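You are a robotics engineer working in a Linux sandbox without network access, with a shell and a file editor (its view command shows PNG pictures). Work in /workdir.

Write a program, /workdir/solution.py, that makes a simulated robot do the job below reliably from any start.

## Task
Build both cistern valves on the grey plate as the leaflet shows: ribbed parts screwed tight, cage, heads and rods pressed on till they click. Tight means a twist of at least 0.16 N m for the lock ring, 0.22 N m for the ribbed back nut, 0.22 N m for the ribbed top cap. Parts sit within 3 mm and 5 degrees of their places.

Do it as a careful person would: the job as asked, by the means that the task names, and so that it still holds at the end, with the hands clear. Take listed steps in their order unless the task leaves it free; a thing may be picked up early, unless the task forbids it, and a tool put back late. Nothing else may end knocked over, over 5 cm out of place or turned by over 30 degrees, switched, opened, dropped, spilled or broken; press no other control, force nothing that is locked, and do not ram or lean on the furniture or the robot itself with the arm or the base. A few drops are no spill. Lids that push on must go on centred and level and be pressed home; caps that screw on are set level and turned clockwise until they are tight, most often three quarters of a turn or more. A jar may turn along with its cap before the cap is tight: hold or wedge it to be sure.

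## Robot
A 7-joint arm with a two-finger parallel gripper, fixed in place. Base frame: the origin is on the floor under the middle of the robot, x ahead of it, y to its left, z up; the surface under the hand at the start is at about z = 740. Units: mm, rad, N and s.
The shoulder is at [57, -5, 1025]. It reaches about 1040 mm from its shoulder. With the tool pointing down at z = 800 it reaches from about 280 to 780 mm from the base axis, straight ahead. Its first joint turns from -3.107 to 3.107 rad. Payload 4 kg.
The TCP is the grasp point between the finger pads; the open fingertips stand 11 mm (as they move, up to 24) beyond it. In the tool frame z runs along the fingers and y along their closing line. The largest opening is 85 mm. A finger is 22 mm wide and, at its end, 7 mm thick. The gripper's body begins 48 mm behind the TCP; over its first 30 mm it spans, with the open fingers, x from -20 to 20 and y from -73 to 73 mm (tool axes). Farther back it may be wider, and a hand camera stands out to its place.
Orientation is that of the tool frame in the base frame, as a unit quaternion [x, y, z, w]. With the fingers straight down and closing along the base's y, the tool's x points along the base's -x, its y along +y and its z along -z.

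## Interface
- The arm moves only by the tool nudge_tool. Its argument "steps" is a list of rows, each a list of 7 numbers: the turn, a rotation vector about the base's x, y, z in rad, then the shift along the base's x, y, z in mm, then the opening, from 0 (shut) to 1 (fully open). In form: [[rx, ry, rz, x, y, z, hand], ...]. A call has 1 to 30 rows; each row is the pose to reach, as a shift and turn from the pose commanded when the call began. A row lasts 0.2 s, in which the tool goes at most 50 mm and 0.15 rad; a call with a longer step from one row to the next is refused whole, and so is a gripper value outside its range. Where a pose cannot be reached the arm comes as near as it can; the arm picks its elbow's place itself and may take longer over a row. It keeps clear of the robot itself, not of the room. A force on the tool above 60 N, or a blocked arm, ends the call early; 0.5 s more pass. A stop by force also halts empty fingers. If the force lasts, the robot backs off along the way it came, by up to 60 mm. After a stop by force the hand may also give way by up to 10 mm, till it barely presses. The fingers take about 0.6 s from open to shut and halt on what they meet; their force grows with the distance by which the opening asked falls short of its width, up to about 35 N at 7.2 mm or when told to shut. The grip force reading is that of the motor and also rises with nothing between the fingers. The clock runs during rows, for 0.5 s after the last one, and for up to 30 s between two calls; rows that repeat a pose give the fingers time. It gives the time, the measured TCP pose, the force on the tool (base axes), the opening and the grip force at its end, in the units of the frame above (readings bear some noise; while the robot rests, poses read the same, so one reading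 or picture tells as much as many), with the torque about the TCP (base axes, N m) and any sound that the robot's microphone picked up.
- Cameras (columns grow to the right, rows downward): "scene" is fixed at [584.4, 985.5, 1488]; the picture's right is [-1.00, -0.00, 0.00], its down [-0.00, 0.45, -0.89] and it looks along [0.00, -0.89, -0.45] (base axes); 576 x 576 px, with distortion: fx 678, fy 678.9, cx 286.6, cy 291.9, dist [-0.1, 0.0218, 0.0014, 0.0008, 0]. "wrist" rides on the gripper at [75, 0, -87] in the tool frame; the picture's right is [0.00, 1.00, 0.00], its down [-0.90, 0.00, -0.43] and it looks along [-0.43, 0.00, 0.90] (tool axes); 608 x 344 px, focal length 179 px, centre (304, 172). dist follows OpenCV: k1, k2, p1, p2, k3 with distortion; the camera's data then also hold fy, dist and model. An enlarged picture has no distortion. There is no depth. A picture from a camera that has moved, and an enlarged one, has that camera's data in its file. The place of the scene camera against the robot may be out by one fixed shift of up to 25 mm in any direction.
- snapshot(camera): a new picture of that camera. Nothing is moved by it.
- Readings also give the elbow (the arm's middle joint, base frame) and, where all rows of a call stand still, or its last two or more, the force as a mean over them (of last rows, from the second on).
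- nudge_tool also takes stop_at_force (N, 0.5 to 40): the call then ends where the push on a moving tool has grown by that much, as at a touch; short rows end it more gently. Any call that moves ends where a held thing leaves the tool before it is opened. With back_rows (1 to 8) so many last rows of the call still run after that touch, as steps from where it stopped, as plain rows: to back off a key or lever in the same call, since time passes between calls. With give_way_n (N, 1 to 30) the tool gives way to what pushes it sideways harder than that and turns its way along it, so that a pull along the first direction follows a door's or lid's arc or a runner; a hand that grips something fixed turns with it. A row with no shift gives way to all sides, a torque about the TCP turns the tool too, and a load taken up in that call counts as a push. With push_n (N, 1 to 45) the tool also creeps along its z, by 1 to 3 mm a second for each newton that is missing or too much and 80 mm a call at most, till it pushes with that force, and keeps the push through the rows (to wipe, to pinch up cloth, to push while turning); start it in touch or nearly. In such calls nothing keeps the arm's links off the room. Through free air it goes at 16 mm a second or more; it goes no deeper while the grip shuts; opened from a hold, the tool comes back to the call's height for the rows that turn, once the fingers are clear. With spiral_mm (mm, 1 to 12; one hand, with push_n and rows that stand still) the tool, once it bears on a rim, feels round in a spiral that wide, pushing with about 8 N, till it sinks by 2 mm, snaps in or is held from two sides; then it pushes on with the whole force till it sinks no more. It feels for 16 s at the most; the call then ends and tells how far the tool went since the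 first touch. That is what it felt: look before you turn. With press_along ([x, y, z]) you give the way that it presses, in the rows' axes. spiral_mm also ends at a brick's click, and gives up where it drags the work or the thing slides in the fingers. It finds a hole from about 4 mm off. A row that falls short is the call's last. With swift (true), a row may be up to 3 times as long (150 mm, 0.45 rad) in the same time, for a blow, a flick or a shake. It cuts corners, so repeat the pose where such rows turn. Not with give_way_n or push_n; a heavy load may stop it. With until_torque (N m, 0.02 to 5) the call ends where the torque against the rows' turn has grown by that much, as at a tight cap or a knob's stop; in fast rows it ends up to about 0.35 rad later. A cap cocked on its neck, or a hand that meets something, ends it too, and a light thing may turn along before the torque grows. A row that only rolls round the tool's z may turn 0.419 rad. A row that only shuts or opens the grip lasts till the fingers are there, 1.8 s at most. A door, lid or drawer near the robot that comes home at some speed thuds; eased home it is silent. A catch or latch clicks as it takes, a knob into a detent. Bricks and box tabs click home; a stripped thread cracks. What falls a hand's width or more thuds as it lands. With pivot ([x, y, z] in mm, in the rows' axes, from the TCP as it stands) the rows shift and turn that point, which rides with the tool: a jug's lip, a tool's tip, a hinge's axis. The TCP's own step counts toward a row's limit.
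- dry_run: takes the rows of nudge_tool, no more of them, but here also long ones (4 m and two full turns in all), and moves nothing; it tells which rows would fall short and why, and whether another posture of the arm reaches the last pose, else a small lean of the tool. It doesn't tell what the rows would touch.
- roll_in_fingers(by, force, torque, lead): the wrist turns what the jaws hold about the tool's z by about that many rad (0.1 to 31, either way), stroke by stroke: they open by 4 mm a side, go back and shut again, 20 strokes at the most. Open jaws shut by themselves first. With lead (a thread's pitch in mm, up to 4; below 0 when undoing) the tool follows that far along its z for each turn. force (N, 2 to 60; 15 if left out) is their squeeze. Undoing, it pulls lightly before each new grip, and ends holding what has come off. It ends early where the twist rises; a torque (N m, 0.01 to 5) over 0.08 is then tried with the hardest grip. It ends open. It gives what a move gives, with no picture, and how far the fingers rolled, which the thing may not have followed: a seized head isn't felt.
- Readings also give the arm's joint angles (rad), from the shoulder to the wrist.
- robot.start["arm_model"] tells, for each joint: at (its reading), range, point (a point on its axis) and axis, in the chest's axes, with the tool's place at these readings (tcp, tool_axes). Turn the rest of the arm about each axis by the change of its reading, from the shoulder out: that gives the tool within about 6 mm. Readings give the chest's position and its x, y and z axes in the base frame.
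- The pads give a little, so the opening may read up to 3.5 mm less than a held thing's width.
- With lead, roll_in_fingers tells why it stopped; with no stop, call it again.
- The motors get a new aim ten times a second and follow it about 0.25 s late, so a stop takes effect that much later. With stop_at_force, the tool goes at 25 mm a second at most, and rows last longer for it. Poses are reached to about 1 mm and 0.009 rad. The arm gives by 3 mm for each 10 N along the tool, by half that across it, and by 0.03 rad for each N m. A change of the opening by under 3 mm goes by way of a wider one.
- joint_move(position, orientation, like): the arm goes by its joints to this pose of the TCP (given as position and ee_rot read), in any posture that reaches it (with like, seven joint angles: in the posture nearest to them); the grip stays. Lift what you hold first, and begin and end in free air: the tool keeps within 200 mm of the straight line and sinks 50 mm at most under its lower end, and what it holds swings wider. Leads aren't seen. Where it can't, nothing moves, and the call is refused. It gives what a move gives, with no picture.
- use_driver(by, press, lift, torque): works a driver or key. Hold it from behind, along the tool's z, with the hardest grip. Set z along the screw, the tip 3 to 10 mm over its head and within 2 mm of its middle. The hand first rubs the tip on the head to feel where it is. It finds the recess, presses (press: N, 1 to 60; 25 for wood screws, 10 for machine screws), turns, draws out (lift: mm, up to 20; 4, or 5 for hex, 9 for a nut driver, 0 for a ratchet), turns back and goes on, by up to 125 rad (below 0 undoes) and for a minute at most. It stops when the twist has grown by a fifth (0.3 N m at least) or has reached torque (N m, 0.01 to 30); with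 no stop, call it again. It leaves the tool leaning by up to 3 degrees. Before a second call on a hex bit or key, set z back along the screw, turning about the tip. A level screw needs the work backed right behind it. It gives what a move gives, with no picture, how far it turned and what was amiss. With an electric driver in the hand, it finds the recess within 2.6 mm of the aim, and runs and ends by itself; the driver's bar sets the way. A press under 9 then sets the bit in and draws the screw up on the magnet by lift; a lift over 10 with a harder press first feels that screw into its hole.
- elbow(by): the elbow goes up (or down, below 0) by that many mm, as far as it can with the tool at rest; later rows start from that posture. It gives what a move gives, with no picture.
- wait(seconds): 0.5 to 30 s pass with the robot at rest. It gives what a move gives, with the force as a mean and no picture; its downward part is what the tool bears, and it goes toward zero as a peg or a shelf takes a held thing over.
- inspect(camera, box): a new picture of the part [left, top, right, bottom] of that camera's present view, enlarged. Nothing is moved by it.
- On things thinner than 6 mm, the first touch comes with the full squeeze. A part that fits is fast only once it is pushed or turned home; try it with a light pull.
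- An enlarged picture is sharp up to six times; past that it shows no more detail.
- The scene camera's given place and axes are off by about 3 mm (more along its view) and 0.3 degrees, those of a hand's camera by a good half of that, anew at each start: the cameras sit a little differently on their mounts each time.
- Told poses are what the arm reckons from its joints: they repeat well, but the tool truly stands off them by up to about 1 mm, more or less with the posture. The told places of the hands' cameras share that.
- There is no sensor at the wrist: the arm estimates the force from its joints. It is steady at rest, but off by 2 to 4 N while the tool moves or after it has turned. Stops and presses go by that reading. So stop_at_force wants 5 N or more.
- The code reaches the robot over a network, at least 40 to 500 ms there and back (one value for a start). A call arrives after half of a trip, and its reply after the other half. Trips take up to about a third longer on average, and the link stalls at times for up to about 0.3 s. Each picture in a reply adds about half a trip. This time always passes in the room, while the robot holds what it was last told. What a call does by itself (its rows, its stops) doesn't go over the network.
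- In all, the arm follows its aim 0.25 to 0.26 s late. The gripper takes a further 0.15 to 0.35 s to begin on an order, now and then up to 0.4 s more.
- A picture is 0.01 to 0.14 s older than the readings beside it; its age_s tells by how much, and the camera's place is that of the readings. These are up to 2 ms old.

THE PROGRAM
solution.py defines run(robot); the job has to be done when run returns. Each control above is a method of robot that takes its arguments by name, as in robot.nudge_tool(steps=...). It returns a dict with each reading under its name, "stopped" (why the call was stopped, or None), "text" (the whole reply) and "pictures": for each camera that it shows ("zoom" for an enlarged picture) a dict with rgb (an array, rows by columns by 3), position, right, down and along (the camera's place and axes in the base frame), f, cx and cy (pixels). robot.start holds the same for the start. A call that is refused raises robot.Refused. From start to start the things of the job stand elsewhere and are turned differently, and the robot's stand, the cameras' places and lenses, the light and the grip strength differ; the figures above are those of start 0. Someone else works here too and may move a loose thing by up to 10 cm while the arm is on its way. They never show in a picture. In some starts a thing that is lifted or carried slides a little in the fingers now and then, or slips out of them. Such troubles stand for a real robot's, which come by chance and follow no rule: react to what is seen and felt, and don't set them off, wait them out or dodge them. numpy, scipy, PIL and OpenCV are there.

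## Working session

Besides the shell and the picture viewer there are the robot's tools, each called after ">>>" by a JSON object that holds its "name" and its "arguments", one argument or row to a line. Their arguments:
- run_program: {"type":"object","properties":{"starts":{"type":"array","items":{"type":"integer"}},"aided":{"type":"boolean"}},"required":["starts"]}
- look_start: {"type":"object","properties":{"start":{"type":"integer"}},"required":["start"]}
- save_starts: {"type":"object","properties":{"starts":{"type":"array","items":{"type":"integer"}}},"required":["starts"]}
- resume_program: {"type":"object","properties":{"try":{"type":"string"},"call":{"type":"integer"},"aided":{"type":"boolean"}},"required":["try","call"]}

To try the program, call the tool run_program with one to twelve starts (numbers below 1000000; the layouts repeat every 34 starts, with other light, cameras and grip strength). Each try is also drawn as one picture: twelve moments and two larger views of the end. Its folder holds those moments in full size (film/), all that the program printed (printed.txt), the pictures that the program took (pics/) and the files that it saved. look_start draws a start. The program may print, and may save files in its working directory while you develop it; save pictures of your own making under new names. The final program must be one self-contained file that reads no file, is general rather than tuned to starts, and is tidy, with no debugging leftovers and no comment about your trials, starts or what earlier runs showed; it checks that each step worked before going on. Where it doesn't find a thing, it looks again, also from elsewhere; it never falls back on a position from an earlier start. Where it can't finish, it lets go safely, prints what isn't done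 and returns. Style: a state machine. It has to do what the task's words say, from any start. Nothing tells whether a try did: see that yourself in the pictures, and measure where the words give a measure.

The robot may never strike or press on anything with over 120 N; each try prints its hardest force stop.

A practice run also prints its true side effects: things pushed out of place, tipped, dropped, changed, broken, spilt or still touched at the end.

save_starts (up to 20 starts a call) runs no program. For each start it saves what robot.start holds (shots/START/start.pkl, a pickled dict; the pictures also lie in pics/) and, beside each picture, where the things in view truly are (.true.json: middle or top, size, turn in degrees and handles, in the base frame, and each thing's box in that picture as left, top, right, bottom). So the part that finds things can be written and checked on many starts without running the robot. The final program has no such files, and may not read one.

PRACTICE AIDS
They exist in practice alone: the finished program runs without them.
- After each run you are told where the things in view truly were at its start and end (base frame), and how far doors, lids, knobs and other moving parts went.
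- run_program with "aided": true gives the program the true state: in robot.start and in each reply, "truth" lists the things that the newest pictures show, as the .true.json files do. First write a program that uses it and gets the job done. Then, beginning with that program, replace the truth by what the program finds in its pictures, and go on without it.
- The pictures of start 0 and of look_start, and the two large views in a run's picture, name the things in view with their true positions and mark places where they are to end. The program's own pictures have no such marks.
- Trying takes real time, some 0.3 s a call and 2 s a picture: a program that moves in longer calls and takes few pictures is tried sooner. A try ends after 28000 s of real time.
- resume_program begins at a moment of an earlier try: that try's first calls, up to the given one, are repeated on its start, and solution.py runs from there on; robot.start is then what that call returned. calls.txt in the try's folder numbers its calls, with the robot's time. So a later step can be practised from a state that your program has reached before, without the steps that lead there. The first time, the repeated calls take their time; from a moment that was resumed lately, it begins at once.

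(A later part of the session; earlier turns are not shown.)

```bash
cd /workdir && ls . src dev tmp runs && cat build.sh && cat src/1_model.py
```

```text
.:
__pycache__
build.sh
dev
pics
runs
shots
solution.py
src
start0
tmp

dev:
base0.py
e1.py
shapes0.py
shim.py
vis0.py

runs:
001_start0
003_start0
004_start0
005_start0
006_start1
006_start10
006_start13
006_start17
006_start19
006_start4
006_start6
006_start8
007_start6

src:
1_model.py
2_vision.py
3_arm.py
4_job.py

tmp:
a.png
b.png
cal.py
col.py
mont.py
pl.py
rect.py
sv.py
tr.py
#!/bin/bash
cd /workdir
cat src/[1-9]_*.py > solution.py
if [ -n "$1" ]; then cat dev/shim.py $1 >> solution.py; fi
python3 -m py_compile solution.py
"""Builds the flush valve and the fill valve of a cistern set on their plate.

All places come from the wrist camera. Lengths are in mm, angles in rad.
"""
from dataclasses import dataclass, field
from functools import cached_property, lru_cache

import cv2
import numpy as np
from scipy import ndimage
from scipy.spatial.transform import Rotation

TABLE = 740.0
SHOULDER = np.array([60.0, 0.0, 1025.0])
UP = np.array([0.0, 0.0, 1.0])


# ---------------------------------------------------------------- geometry

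def unit(v):
    return v / (np.linalg.norm(v, axis=-1, keepdims=True) + 1e-12)


def turn(vector):
    return Rotation.from_rotvec(vector).as_matrix()


def turn_vector(matrix):
    return Rotation.from_matrix(matrix).as_rotvec()


def wrap(angle):
    return (angle + np.pi) % (2 * np.pi) - np.pi


def heading(azimuth):
    return np.array([np.cos(azimuth), np.sin(azimuth), 0.0])


def azimuth_of(v):
    return np.arctan2(v[1], v[0])


def bearing(point):
    return azimuth_of(point - SHOULDER)


def apart(a, b):
    """Distance as seen from above."""
    return np.hypot(a[0] - b[0], a[1] - b[1])


def at_height(point, height):
    """The point straight above or below, that high over the table."""
    return np.array([point[0], point[1], TABLE + height])


@dataclass
class Pose:
    p: np.ndarray
    R: np.ndarray = field(default_factory=lambda: np.eye(3))

    def __matmul__(self, other):
        return Pose(self.apply(other.p), self.R @ other.R)

    def apply(self, points):
        return points @ self.R.T + self.p

    def inverse(self):
        return Pose(-self.p @ self.R, self.R.T)

    def shifted(self, by):
        return Pose(self.p + by, self.R)

    def turned(self, vector, about):
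        R = turn(vector)
        return Pose(about + R @ (self.p - about), R @ self.R)

    @property
    def lean(self):
        return np.arccos(np.clip(self.R[2, 2], -1, 1))


class Shape:
    """Turned solids, each a closed outline of (radius, height) corners."""
    CELL = 0.1

    def __init__(self, *outlines, offsets=(0, 0, 0)):
        self.solids = []
        for offset, outline in zip(offsets, outlines):
            outline = np.array(outline, float)
            cols, rows = (outline.max(0) / self.CELL).astype(int)
            cut = np.zeros((rows + 12, cols + 6), np.uint8)
            cv2.fillPoly(cut, [np.round(outline / self.CELL + [0, 5]).astype(np.int32)], 1)
            cut = cv2.erode(cut, np.ones((5, 5), np.uint8)) > 0
            self.solids.append((np.array([offset, 0.0, 0.0]), outline, cut))
        self.corners = np.vstack(outlines)
        self.radius, self.height = self.corners.max(0)
        self.middle = UP * self.height / 2
        self.extent = np.hypot(self.radius, self.height / 2)

    def hides(self, points, eye):
        steps = np.r_[0.3:4:0.4, 4:2 * self.extent:1.5]
        rays = points[:, None] + unit(eye - points)[:, None] * steps[:, None]
        hidden = np.zeros(len(points), bool)
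        for offset, _, cut in self.solids:
            r = np.hypot(rays[..., 0] - offset[0], rays[..., 1]) / self.CELL + 0.5
            z = np.clip(rays[..., 2] / self.CELL + 5.5, 0, cut.shape[0] - 1)
            hidden |= cut[z.astype(int), np.minimum(r, cut.shape[1] - 1).astype(int)].any(1)
        return hidden

    def edges(self, eye, gap):
        """Points and tangents of the rims and flanks that show from the eye."""
        points, tangents = [], []
        for offset, outline, _ in self.solids:
            far, facing = apart(eye, offset), azimuth_of(eye - offset)
            for (r, z), (r_next, z_next) in zip(outline, np.roll(outline, -1, 0)):
                if r == 0:
                    continue
                a = facing + np.linspace(0, 2 * np.pi, 2 * int(np.pi * r / gap + 4), endpoint=False)
                points.append(offset + np.c_[r * np.cos(a), r * np.sin(a), z + 0 * a])
                tangents.append(np.c_[-np.sin(a), np.cos(a), 0 * a])
                if r_next == r and z_next > z + 2 and far > 1.2 * r:
                    line = np.arange(z + gap / 2, z_next, gap)[:, None] * UP
                    for side in (-1, 1):
                        points.append(offset + line + r * heading(facing + side * np.arccos(r / far)))
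                        tangents.append(0 * line + UP)
        points, tangents = np.vstack(points), np.vstack(tangents)
        shown = ~self.hides(points, eye)
        return points[shown], tangents[shown]

    @cached_property
    def facets(self):
        a = np.linspace(0, 2 * np.pi, 17)
        facets = []
        for offset, outline, _ in self.solids:
            r, z = outline[:, :1], outline[:, 1:]
            rims = offset + np.stack([r * np.cos(a), r * np.sin(a), z + 0 * a], -1)
            above = np.roll(rims, -1, 0)
            corners = [rims[:, :-1], rims[:, 1:], above[:, 1:], above[:, :-1]]
            facets.append(np.stack(corners, 2).reshape(-1, 4, 3))
        return np.vstack(facets)


# ---------------------------------------------------------------- the valve set

def tube(inner, outer, height):
    return [(inner, 0.5), (outer, 0.7), (outer, height - 0.7), (inner, height - 0.7)]


SEAT = Shape([(0, 11), (34, 11), (34, 22), (26, 22), (26, 30), (21, 31), (9, 31), (7, 31),
              (7, 81.5), (0, 83)])
STEM = Shape([(0, 11), (20, 11), (20, 16), (0, 16)],
             [(0, 16), (9, 16), (9, 105), (9, 127.3), (6, 127.3), (6, 100), (0, 100)])
ROD = Shape([(0, 0), (3.5, 1), (3.5, 44), (7, 44.2), (7, 55.4), (0, 56)])
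SOCKET = [(4, 24), (7.5, 24), (7.5, 35.3), (4, 35.3)]
SOCKET_OFFSET = 13.0
VALVE_SPACING = 106.0
PLATE_HALF = (101.0, 55.0)
PLATE_HEIGHT = 12.0
RACK_HEIGHT = 22.0
LEAFLET_HEIGHT = 290.0


@dataclass(eq=False)
class Part:
    name: str
    colour: str
    shape: Shape
    valve: str
    width: float = 0        # where the fingers hold it
    tips: float = 0         # height of the fingertips over its foot
    entry: float = 0        # height of its foot over the table as it meets its guide
    home: float = 0         # the same once it is in place
    fixing: str = "loose"   # loose, click or screw
    torque: float = 0       # N m that count as tight
    pose: Pose = None
    fitted: bool = False

    @property
    def middle(self):
        return self.pose.apply(self.shape.middle)


def valve_set():
    """The parts in the leaflet's order."""
    seal = Shape([(7.5, 0.5), (25, 0.7), (25, 3.3), (12, 4), (12, 13.3), (7.5, 13.3)])
    nut = Shape([(10.5, 0.5), (20.3, 0.7), (20.3, 12.5), (18, 13), (18, 15.4), (10.5, 15.4)])
    pipe = Shape([(12.4, 0.5), (23, 0.7), (23, 3.3), (15, 4), (15, 134.5), (12.4, 134.5)])
    strainer = Shape([(0, 0), (5.4, 0.7), (5.4, 36.3), (0, 37)])
    inlet = Shape([(0, 0), (14, 0.7), (14, 34), (18.7, 36), (18.7, 47.4), (14.2, 48.4),
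                   (14.2, 39), (0, 39)])
    cage = Shape(tube(26.6, 30, 14),
                 [(15.6, 80), (30, 79.8), (30, 87.4), (20, 88.5), (20, 98), (20.9, 99.7),
                  (20.9, 110.7), (15.6, 111.4)])
    plug = Shape([(0, 0), (13.8, 0.7), (13.8, 9), (6, 10), (6, 22), (0, 23)])
    lock = Shape([(21.5, 0.5), (26, 0.7), (26, 18.4), (15.6, 18.4), (15.6, 16), (21.5, 16)])
    cap = Shape([(19.2, 0.5), (24, 0.7), (24, 16.2), (7, 16.2), (7, 14), (19.2, 14)])
    head = Shape([(0, 0), (19.7, 0.7), (19.7, 15), (24.5, 15), (24.5, 23.2), (0, 24)],
                 SOCKET, SOCKET, offsets=(0, SOCKET_OFFSET, -SOCKET_OFFSET))
    return [
        Part("rubber washer", "black", Shape(tube(10.6, 17, 9)), "fill", 34, 2, 128, 16),
        Part("flush seal", "red", seal, "flush", 24, 5.5, 83, 30),
        Part("ribbed back nut", "white", nut, "fill", 41, 2.5, 128, 25, "screw", 0.22),
        Part("overflow pipe", "white", pipe, "flush", 30, 105, 83, 44),
        Part("blue float", "blue", Shape(tube(9.7, 25, 48)), "fill", 50, 24, 128, 41),
        Part("weight ring", "steel", Shape(tube(15.6, 23, 12)), "flush", 46, 2.5, 179, 48),
        Part("inlet filter", "yellow", strainer, "fill", 11, 24, 128, 100),
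        Part("yellow float", "yellow", Shape(tube(15.6, 24.5, 36)), "flush", 49, 20, 179, 60),
        Part("inlet head", "white", inlet, "fill", 37, 28, 128, 105, "click"),
        Part("valve cage", "white", cage, "flush", 41, 92, 179, 22, "click"),
        Part("diaphragm plug", "red", plug, "fill", 12, 12.5, 154, 144),
        Part("lock ring", "blue", lock, "flush", 52, 3, 179, 118, "screw", 0.16),
        Part("ribbed top cap", "black", cap, "fill", 48, 3, 154, 140, "screw", 0.22),
        Part("rod head", "grey", head, "flush", 49, 8, 179, 164, "click"),
        Part("green push rod", "green", ROD, "flush", 14, 38, 200, 188, "click"),
        Part("orange push rod", "orange", ROD, "flush", 14, 38, 200, 188, "click"),
    ]


# ---------------------------------------------------------------- the hand

FULL_OPENING = 85.2
PALM = 48.0
PICTURE = np.array([608, 344])
FOCAL = 179.4
CAMERA = Pose(np.array([75.5, 0.0, -87.5]),
              np.array([[0, -0.903, -0.43], [1, 0, 0], [0, -0.43, 0.903]]))


def tool_axes(azimuth, tilt=0.0):
    """The camera side faces the azimuth; with tilt the fingers lean that way too."""
    x = np.cos(tilt) * heading(azimuth) + np.sin(tilt) * UP
    z = np.sin(tilt) * heading(azimuth) - np.cos(tilt) * UP
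    return np.column_stack([x, np.cross(z, x), z])


def tip_reach(opening):
    """How far the fingertips stand beyond the TCP: they swing forward as they shut."""
    return np.sqrt(57.5 ** 2 - (opening / 2 - 5.7) ** 2) - 33


def hand_boxes(opening):
    """The hand as boxes in the tool frame: low corner, high corner."""
    tip, pad = tip_reach(opening), opening / 2
    knuckle = max(pad + 32, 68)
    finger = [((-11, pad, tip - 19), (11, pad + 10, tip)),
              ((-11, pad, tip - 36), (11, pad + 14, tip - 19)),
              ((-19, pad, tip - 55), (19, pad + 34, tip - 36)),
              ((-19, pad, -92), (19, knuckle, tip - 55))]
    other = [((lo[0], -hi[1], lo[2]), (hi[0], -lo[1], hi[2])) for lo, hi in finger]
    body = [((-19, -43, -92), (19, 43, -PALM)),
            ((-40, -40, -310), (40, 40, -92)),
            ((-57, -22, -120), (-38, 22, -80)),
            ((64, -14, -114), (98, 14, -78)),
            ((38, -47, -162), (82, 47, -134))]
    return np.array(finger + other + body, float)


@lru_cache(64)
def hand_points(opening):
    """Points on the hand's skin, closest together at the fingertips."""
    points = []
    for lo, hi in hand_boxes(opening):
        gap = 5.5 if hi[2] > -12 else 9 if hi[2] > -85 else 14
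        axes = [np.linspace(a, b, int(np.ceil((b - a) / gap)) + 1) for a, b in zip(lo, hi)]
        grid = np.stack(np.meshgrid(*axes), -1).reshape(-1, 3)
        points.append(grid[(grid[:, :2] == lo[:2]).any(1) | (grid == hi).any(1)])
    return np.vstack(points)


# ---------------------------------------------------------------- things in the way

def block(centre, height, radius, half=(0.0, 0.0), yaw=0.0):
    """Something that stands on the table: a rectangle grown by the radius."""
    return [centre[0], centre[1], TABLE + height, radius, half[0], half[1], yaw]


def gaps(blocks, points):
    """How far each point lies beside and above each block."""
    x, y, top, radius, half_x, half_y, yaw = np.array(blocks).T
    dx, dy = points[..., :1] - x, points[..., 1:2] - y
    u = abs(dx * np.cos(yaw) + dy * np.sin(yaw)) - half_x
    v = abs(dy * np.cos(yaw) - dx * np.sin(yaw)) - half_y
    beside = np.hypot(np.maximum(u, 0), np.maximum(v, 0)) + np.minimum(np.maximum(u, v), 0)
    return beside - radius, points[..., 2:] - top


def shape_blocks(shape, pose):
    """Round blocks that hold the shape."""
    if pose.lean < 0.15:
        steps = [(r, z) for r, z in shape.corners
                 if r > 0 and not any(r2 >= r and z2 > z for r2, z2 in shape.corners)]
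        blocks = [block(pose.apply(z * UP), pose.p[2] + z + 0.7 - TABLE, r) for r, z in steps]
        if len(shape.solids) == 3:
            blocks.append(block(pose.p, pose.p[2] + shape.height - TABLE, 7.5,
                                (SOCKET_OFFSET, 0), azimuth_of(pose.R[:, 0])))
        return blocks
    line = pose.apply(np.linspace(0, shape.height, int(shape.height / 12) + 2)[:, None] * UP)
    return [block(p, p[2] - TABLE + shape.radius * np.sin(pose.lean), shape.radius) for p in line]
```

```bash
cd /workdir && cat src/2_vision.py
```

```text
# ---------------------------------------------------------------- pictures

TABLE_COLOUR = np.array([0.331, 0.42, 0.368], np.float32)
HUES = {"red": (0, 14), "orange": (26, 10), "yellow": (48, 11), "green": (138, 20), "blue": (218, 20)}


def ramp(x, zero, one):
    return np.clip((x - zero) / (one - zero), 0, 1)


def table_colour(rgb):
    """The table's colour in a wide picture, where it is the greenest large area."""
    pixels = cv2.blur(rgb, (5, 5))[::3, ::3].reshape(-1, 3).astype(np.float32)
    pixels = pixels[pixels.min(1) > 30]
    tint = np.log(pixels[:, 1:2] / pixels[:, [0, 2]])
    chosen = tint.sum(1) > np.percentile(tint.sum(1), 88)
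    for _ in range(4):
        chosen = np.linalg.norm(tint - np.median(tint[chosen], 0), axis=1) < 0.08
    return np.median(pixels[chosen], 0)


class View:
    """A picture of the wrist camera, with the hand's state as it was taken."""

    def __init__(self, picture, tool, opening, table, mount):
        self.rgb, self.f = picture["rgb"], picture["f"]
        self.centre = np.array([picture["cx"], picture["cy"]]) - 0.5
        self.size = np.array(self.rgb.shape[1::-1])
        axes = np.column_stack([picture[key] for key in ("right", "down", "along")])
        self.told = Pose(np.array(picture["position"], float), turn(turn_vector(axes)))
        self.tool, self.opening, self.table = tool, opening, table
        self.remount(mount)

    def remount(self, mount):
        """Corrects the told camera by the mount's error: a shift and a turn in its own axes."""
        self.camera = self.told @ Pose(mount[:3], turn(mount[3:]))
        self.eye = self.camera.p

    def project(self, points):
        v = (points - self.eye) @ self.camera.R
        return v[..., :2] / np.maximum(v[..., 2:], 1) * self.f + self.centre

    def ray(self, pixel):
        return unit(self.camera.R @ np.r_[(pixel - self.centre) / self.f, 1])

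    def sample(self, image, points):
        pixels = self.project(points).astype(np.float32)
        values = cv2.remap(image, pixels.reshape(len(points), -1, 2), None, cv2.INTER_LINEAR)
        return values.reshape(points.shape[:-1])

    def scale(self, point):
        """Pixels to the mm at that point."""
        return self.f / max((point - self.eye) @ self.camera.R[:, 2], 20)

    @cached_property
    def open(self):
        """1 where the hand doesn't block the view."""
        mask = np.ones(self.size[::-1], np.float32)
        for box in hand_boxes(self.opening)[:9]:
            corners = np.stack(np.meshgrid(*(box + [[-0.7], [0.7]]).T), -1).reshape(-1, 3)
            pixels = np.clip(self.project(self.tool.apply(corners)), -2e4, 2e4)
            cv2.fillConvexPoly(mask, cv2.convexHull(pixels.astype(np.int32)), 0)
        return mask

    @cached_property
    def colours(self):
        """For each colour, how much each pixel has it, from 0 to 1."""
        rgb = cv2.GaussianBlur(self.rgb.astype(np.float32) + 1, (0, 0), 0.8) * (TABLE_COLOUR / self.table)
        hue, saturation, value = cv2.split(cv2.cvtColor(rgb, cv2.COLOR_RGB2HSV))
        red, green, blue = cv2.split(np.log(rgb))
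        greenish = ramp(green - 0.6 * red - 0.4 * blue, 0.07, 0.12) * ramp(abs(hue - 140), 70, 55)
        table = greenish * ramp(saturation, 0.5, 0.4) * self.open
        value = value / (np.median(value[table > 0.5]) if table.mean() > 0.05 else TABLE_COLOUR[1])
        plain = (1 - greenish) * ramp(saturation, 0.35, 0.25)
        vivid = ramp(saturation, 0.36, 0.5) * ramp(value, 0.2, 0.35)
        colours = {name: vivid * ramp(abs((hue - mid + 180) % 360 - 180), half + 4, half - 1)
                   for name, (mid, half) in HUES.items()}
        colours["wood"] = ramp(abs(hue - 30), 16, 12) * ramp(saturation, 0.25, 0.35)
        colours["orange"] *= ramp(saturation, 0.55, 0.72)
        colours["table"] = table * ramp(value, 0.15, 0.25)
        colours["black"] = plain * ramp(value, 0.7, 0.55)
        colours["white"] = plain * ramp(value, 0.55, 1.15)
        colours["steel"] = plain * ramp(value, 0.4, 0.65)
        colours["grey"] = np.maximum(colours["steel"], colours["green"] + colours["orange"])
        return {name: mask * self.open for name, mask in colours.items()}

    @cached_property
    def gradient(self):
        image = cv2.GaussianBlur(np.sqrt(self.rgb.astype(np.float32) + 8), (0, 0), 0.9)
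        gx, gy = cv2.Scharr(image, -1, 1, 0) / 32, cv2.Scharr(image, -1, 0, 1) / 32
        grain = float(np.median(np.linalg.norm(gx, axis=2))) + 0.01
        return gx / grain, gy / grain

    def probe(self, shape, pose, reach):
        """Looks across the shape's edges for edges in the picture, that many mm either way.

        Gives the points, the pixels that each moves across its edge per mm of shift,
        and the offsets and strengths of what was found.
        """
        scale = self.scale(pose.apply(shape.middle))
        points, tangents = shape.edges(pose.inverse().apply(self.eye), max(1.0, 2.5 / scale))
        points, tangents = pose.apply(points), tangents @ pose.R.T
        shown = self.sample(self.open, points) > 0.99
        if shown.sum() < 12:
            return None
        points, tangents = points[shown], tangents[shown]
        pixels = self.project(points)
        along = unit(self.project(points + 0.1 * tangents) - pixels)
        across = np.c_[-along[:, 1], along[:, 0]]
        span = int(reach * scale) + 3
        steps = np.arange(-span, span + 1)
        lines = (pixels[:, None] + across[:, None] * steps[:, None]).astype(np.float32)
        gx, gy, free = (cv2.remap(g, lines, None, cv2.INTER_LINEAR) for g in (*self.gradient, self.open))
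        normal, skew = (np.linalg.norm(gx * d[:, :1, None] + gy * d[:, 1:, None], axis=2)
                        for d in (across, along))
        a, b, c = normal[:, :-2], normal[:, 1:-1], normal[:, 2:]
        peaks = np.maximum(b - 2 * skew[:, 1:-1] - 1, 0) * ((b > a) & (b >= c)) * free[:, 1:-1]
        offsets = steps[1:-1] + np.clip((a - c) / np.minimum(2 * (a + c - 2 * b), -1e-6), -0.5, 0.5)
        slope = np.stack([((self.project(points + 0.01 * e) - pixels) * across).sum(1) * 100
                          for e in np.eye(3)], 1)
        return points, slope, offsets, peaks / (peaks + 3)

    def silhouette(self, shape, pose):
        mask = np.zeros(self.size[::-1], np.uint8)
        for facet in np.clip(16 * self.project(pose.apply(shape.facets)), -3e5, 3e5).astype(np.int32):
            cv2.fillConvexPoly(mask, facet, 1, cv2.LINE_8, 4)
        return mask


# ---------------------------------------------------------------- fitting shapes

def settle(probes, blurs, stiffness, rest=0.0):
    """The change of parameters that lays the probed edges on those of the pictures.

    A probe is (pixels per parameter, offsets, strengths, pixels per mm). Edges attract
    over each of the blurs (mm) in turn; the stiffness draws the parameters to rest.
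    """
    x = np.zeros(len(stiffness))
    for blur in np.repeat(blurs, 4):
        matrix, vector = np.diag(stiffness), stiffness * rest
        for slope, offsets, strengths, scale in probes:
            miss = (offsets - (slope @ x)[:, None]) / max(blur * scale, 0.8)
            weights = strengths * np.exp(-0.5 * miss ** 2)
            matrix = matrix + (slope.T * weights.sum(1)) @ slope
            vector = vector + slope.T @ (weights * offsets).sum(1)
        x = np.linalg.solve(matrix, vector)
    return x


SLIDE = np.eye(6)[:2]
SHIFT = np.eye(6)[:3]
FREE = np.eye(6)


def fit_shape(views, shape, pose, freedom=SLIDE, reaches=(5, 2.5, 1)):
    """Moves the pose onto the pictures' edges; freedom lists the allowed shifts and turns."""
    for reach in reaches:
        middle, probes = pose.apply(shape.middle), []
        for view in views:
            if found := view.probe(shape, pose, reach):
                points, slope, offsets, strengths = found
                slope = np.c_[slope, np.cross(points - middle, slope) / shape.extent] @ freedom.T
                probes.append((slope, offsets, strengths, view.scale(middle)))
        step = settle(probes, [reach / 2, reach / 4], np.full(len(freedom), 0.5)) @ freedom
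        pose = pose.turned(step[3:] / shape.extent, middle).shifted(step[:3])
    return pose


def edge_support(view, shape, pose, blur=0.3):
    """The share of the shape's edges that the picture bears out."""
    found = view.probe(shape, pose, 2 * blur)
    if found is None:
        return 0.0
    miss = found[2] / max(blur * view.scale(pose.p), 1.0)
    return float((found[3] * np.exp(-0.5 * miss ** 2)).max(1).mean())


def likeness(views, part, pose):
    """How well the pictures show that part there, by colour and by edges: 0 to about 1."""
    scores = []
    for view in views:
        if view.sample(view.open, pose.apply(part.shape.facets)).mean() < 0.6:
            continue
        inside = view.silhouette(part.shape, pose)
        band = 2 * int(3 * view.scale(pose.p) + 1) + 1
        around = cv2.dilate(inside, np.ones((band, band), np.uint8)) - inside
        colour = view.colours[part.colour]
        within, outside = (cv2.mean(colour, m)[0] / (cv2.mean(view.open, m)[0] + 1e-3)
                           for m in (inside, around))
        scores.append(np.sqrt(max(within - 0.7 * outside, 0) * edge_support(view, part.shape, pose)))
    return float(np.sum(scores) / (len(scores) + 0.1))


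# ---------------------------------------------------------------- the table from above

class Plan:
    """A grid over the reachable part of the table, filled in from several views."""
    CELL = 3.0

    def __init__(self, views):
        self.views = views
        x, y = np.meshgrid(np.arange(-330, 1200, self.CELL), np.arange(-1140, 1140, self.CELL))
        self.points = np.stack([x, y, TABLE + 0 * x], -1)
        bare = np.max([view.sample(view.colours["table"], self.points) for view in views], 0) > 0.6
        labels, _ = ndimage.label(ndimage.binary_opening(bare, iterations=2))
        sizes = np.bincount(labels.ravel(), minlength=2)
        bare = (labels > 0) & (sizes[labels] > 0.1 * sizes[1:].max())
        top = np.zeros(x.shape, np.uint8)
        if bare.any():
            cv2.fillConvexPoly(top, cv2.convexHull(cv2.findNonZero(bare.astype(np.uint8))), 1)
        left, low, width, depth = cv2.boundingRect(top)
        window = np.s_[max(low - 8, 0):low + depth + 8, max(left - 8, 0):left + width + 8]
        self.points, self.bare, self.top = self.points[window], bare[window], top[window] > 0

    def depth(self, mask):
        """How far inside the mask each cell lies; below 0 outside."""
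        inside, outside = (cv2.distanceTransform(m.astype(np.uint8), cv2.DIST_L2, 5) for m in (mask, ~mask))
        return np.clip(inside - outside, -300, 300) * self.CELL

    def lookup(self, grid, points):
        cells = np.round((points[..., :2] - self.points[0, 0, :2]) / self.CELL).astype(int)
        return grid[np.clip(cells[..., 1], 0, grid.shape[0] - 1), np.clip(cells[..., 0], 0, grid.shape[1] - 1)]

    def share(self, colour, height):
        """The share of the views that show this colour at this height."""
        total, count = 0, 0.15
        for view in self.views:
            pixels = view.project(self.points + height * UP).astype(np.float32)
            total = total + cv2.remap(view.colours[colour], pixels, None, cv2.INTER_LINEAR)
            count = count + cv2.remap(view.open, pixels, None, cv2.INTER_LINEAR)
        return total / count

    def spots(self, part, allowed, count):
        """The places whose colour best suits the part standing there."""
        corners, tall = part.shape.corners, part.shape.height > 30
        reach = np.hypot(*np.mgrid[-16:17, -16:17]) * self.CELL
        bore = 0 if tall else corners[:, 0].min()
        score = 0
        for height in np.linspace(0.25, 0.95, 2 + tall) * part.shape.height:
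            off = abs(corners[:, 1] - height)
            radius = corners[off <= off.min() + 3, 0].max()
            body = (reach <= radius) & (reach >= bore)
            halo = (reach > radius + 4) & (reach < radius + 14) | (reach < bore - 4)
            kernel = body / body.sum() - 0.9 * halo / halo.sum()
            score = score + cv2.filter2D(self.share(part.colour, height) ** 2, -1, kernel)
        score = score * allowed
        peaks = np.argwhere((score == ndimage.maximum_filter(score, 11)) & (score > 0.02))
        peaks = peaks[np.argsort(-score[tuple(peaks.T)])][:count]
        return self.points[tuple(peaks.T)]

    def candidates(self, part, allowed):
        """(likeness, pose) for the places where the part may stand."""
        for spot in self.spots(part, allowed, 4 if part.colour in HUES else 10):
            pose = fit_shape(self.views, part.shape, Pose(spot), reaches=(9, 4))
            pose = face_sockets(self.views, part, pose)
            yield likeness(self.views, part, pose), pose

    def plate(self):
        """The plate's pose, with its x from the flush valve to the fill valve."""
        covered = (self.top & ~self.bare) * self.share("steel", 8).astype(np.float32)
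        cells = np.dstack(np.meshgrid(*[np.arange(-46, 47) * self.CELL] * 2))
        best, found = 0.45, None
        for angle in np.arange(0, np.pi, 0.035):
            out = (abs(cells @ turn(angle * UP)[:2, :2]) - PLATE_HALF).max(2)
            body, halo = out < 0, (out > 3) & (out < 15)
            score = (cv2.filter2D(covered, -1, body / body.sum())
                     * cv2.filter2D(self.bare.astype(np.float32), -1, halo / halo.sum()))
            if score.max() > best:
                best, found = score.max(), (self.points.reshape(-1, 3)[score.argmax()], angle)
        if found is None:
            return None
        middle, angle = found
        seat, ends = Part("seat", "white", SEAT, "flush"), []
        for way in (angle, angle + np.pi):
            pose = fit_shape(self.views, SEAT, Pose(middle - VALVE_SPACING / 2 * heading(way)), reaches=(12, 8, 4))
            ends.append((likeness(self.views, seat, pose), way))
        return Pose(middle, turn(max(ends)[1] * UP))

    def rack(self):
        """The wooden rack as a block, if it is in view."""
        wood = ndimage.binary_opening((self.share("wood", RACK_HEIGHT) > 0.55) & self.top, np.ones((5, 5)))
        labels, count = ndimage.label(wood)
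        if count:
            largest = labels == 1 + np.bincount(labels.ravel())[1:].argmax()
            (x, y), (length, width), angle = cv2.minAreaRect(self.points[largest][:, :2].astype(np.float32))
            if length * width > 3000:
                return block((x, y), RACK_HEIGHT, 2, (length / 2, width / 2), np.radians(angle))
        return None


def face_sockets(views, part, pose):
    """Turns the rod head about its axis so that its x points to the orange socket."""
    if part.name != "rod head":
        return pose
    angles = np.arange(0, 2 * np.pi, 0.05)
    spread = np.array([5.5 * heading(a) + z * UP for a in np.arange(8) * np.pi / 4 for z in (30, 35)])
    ways = SOCKET_OFFSET * np.array([heading(a) for a in angles])[:, None]
    score = sum(view.sample(view.colours[colour], pose.apply(side * ways + spread)).sum(1)
                for view in views for colour, side in (("orange", 1), ("green", -1)))
    score = ndimage.gaussian_filter1d(score, 2, mode="wrap")
    return Pose(pose.p, pose.R @ turn(angles[score.argmax()] * UP))


def calibrate(sightings, places):
    """Finds the camera mount's error and the true places of the fixed shapes together.

    A sighting is (view, shape, index into places).
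    """
    mount, places = np.zeros(6), np.array(places)
    stiffness = np.r_[[8.0] * 3, [4e6] * 3, [0.1] * (2 * len(places))]
    for reach in (8, 6, 4, 3, 2, 1, 1):
        probes = []
        for view, shape, index in sightings:
            view.remount(mount)
            if found := view.probe(shape, Pose(places[index]), reach):
                points, slope, offsets, strengths = found
                full = np.zeros((len(points), len(stiffness)))
                full[:, :3] = -slope @ view.camera.R
                full[:, 3:6] = -np.cross(points - view.eye, slope) @ view.camera.R
                full[:, 6 + 2 * index:8 + 2 * index] = slope[:, :2]
                probes.append((full, offsets, strengths, view.scale(places[index] + shape.middle)))
        step = settle(probes, [reach / 2, reach / 4], stiffness, np.r_[-mount, np.zeros(2 * len(places))])
        mount += step[:6]
        places[:, :2] += step[6:].reshape(-1, 2)
    return mount, places
```

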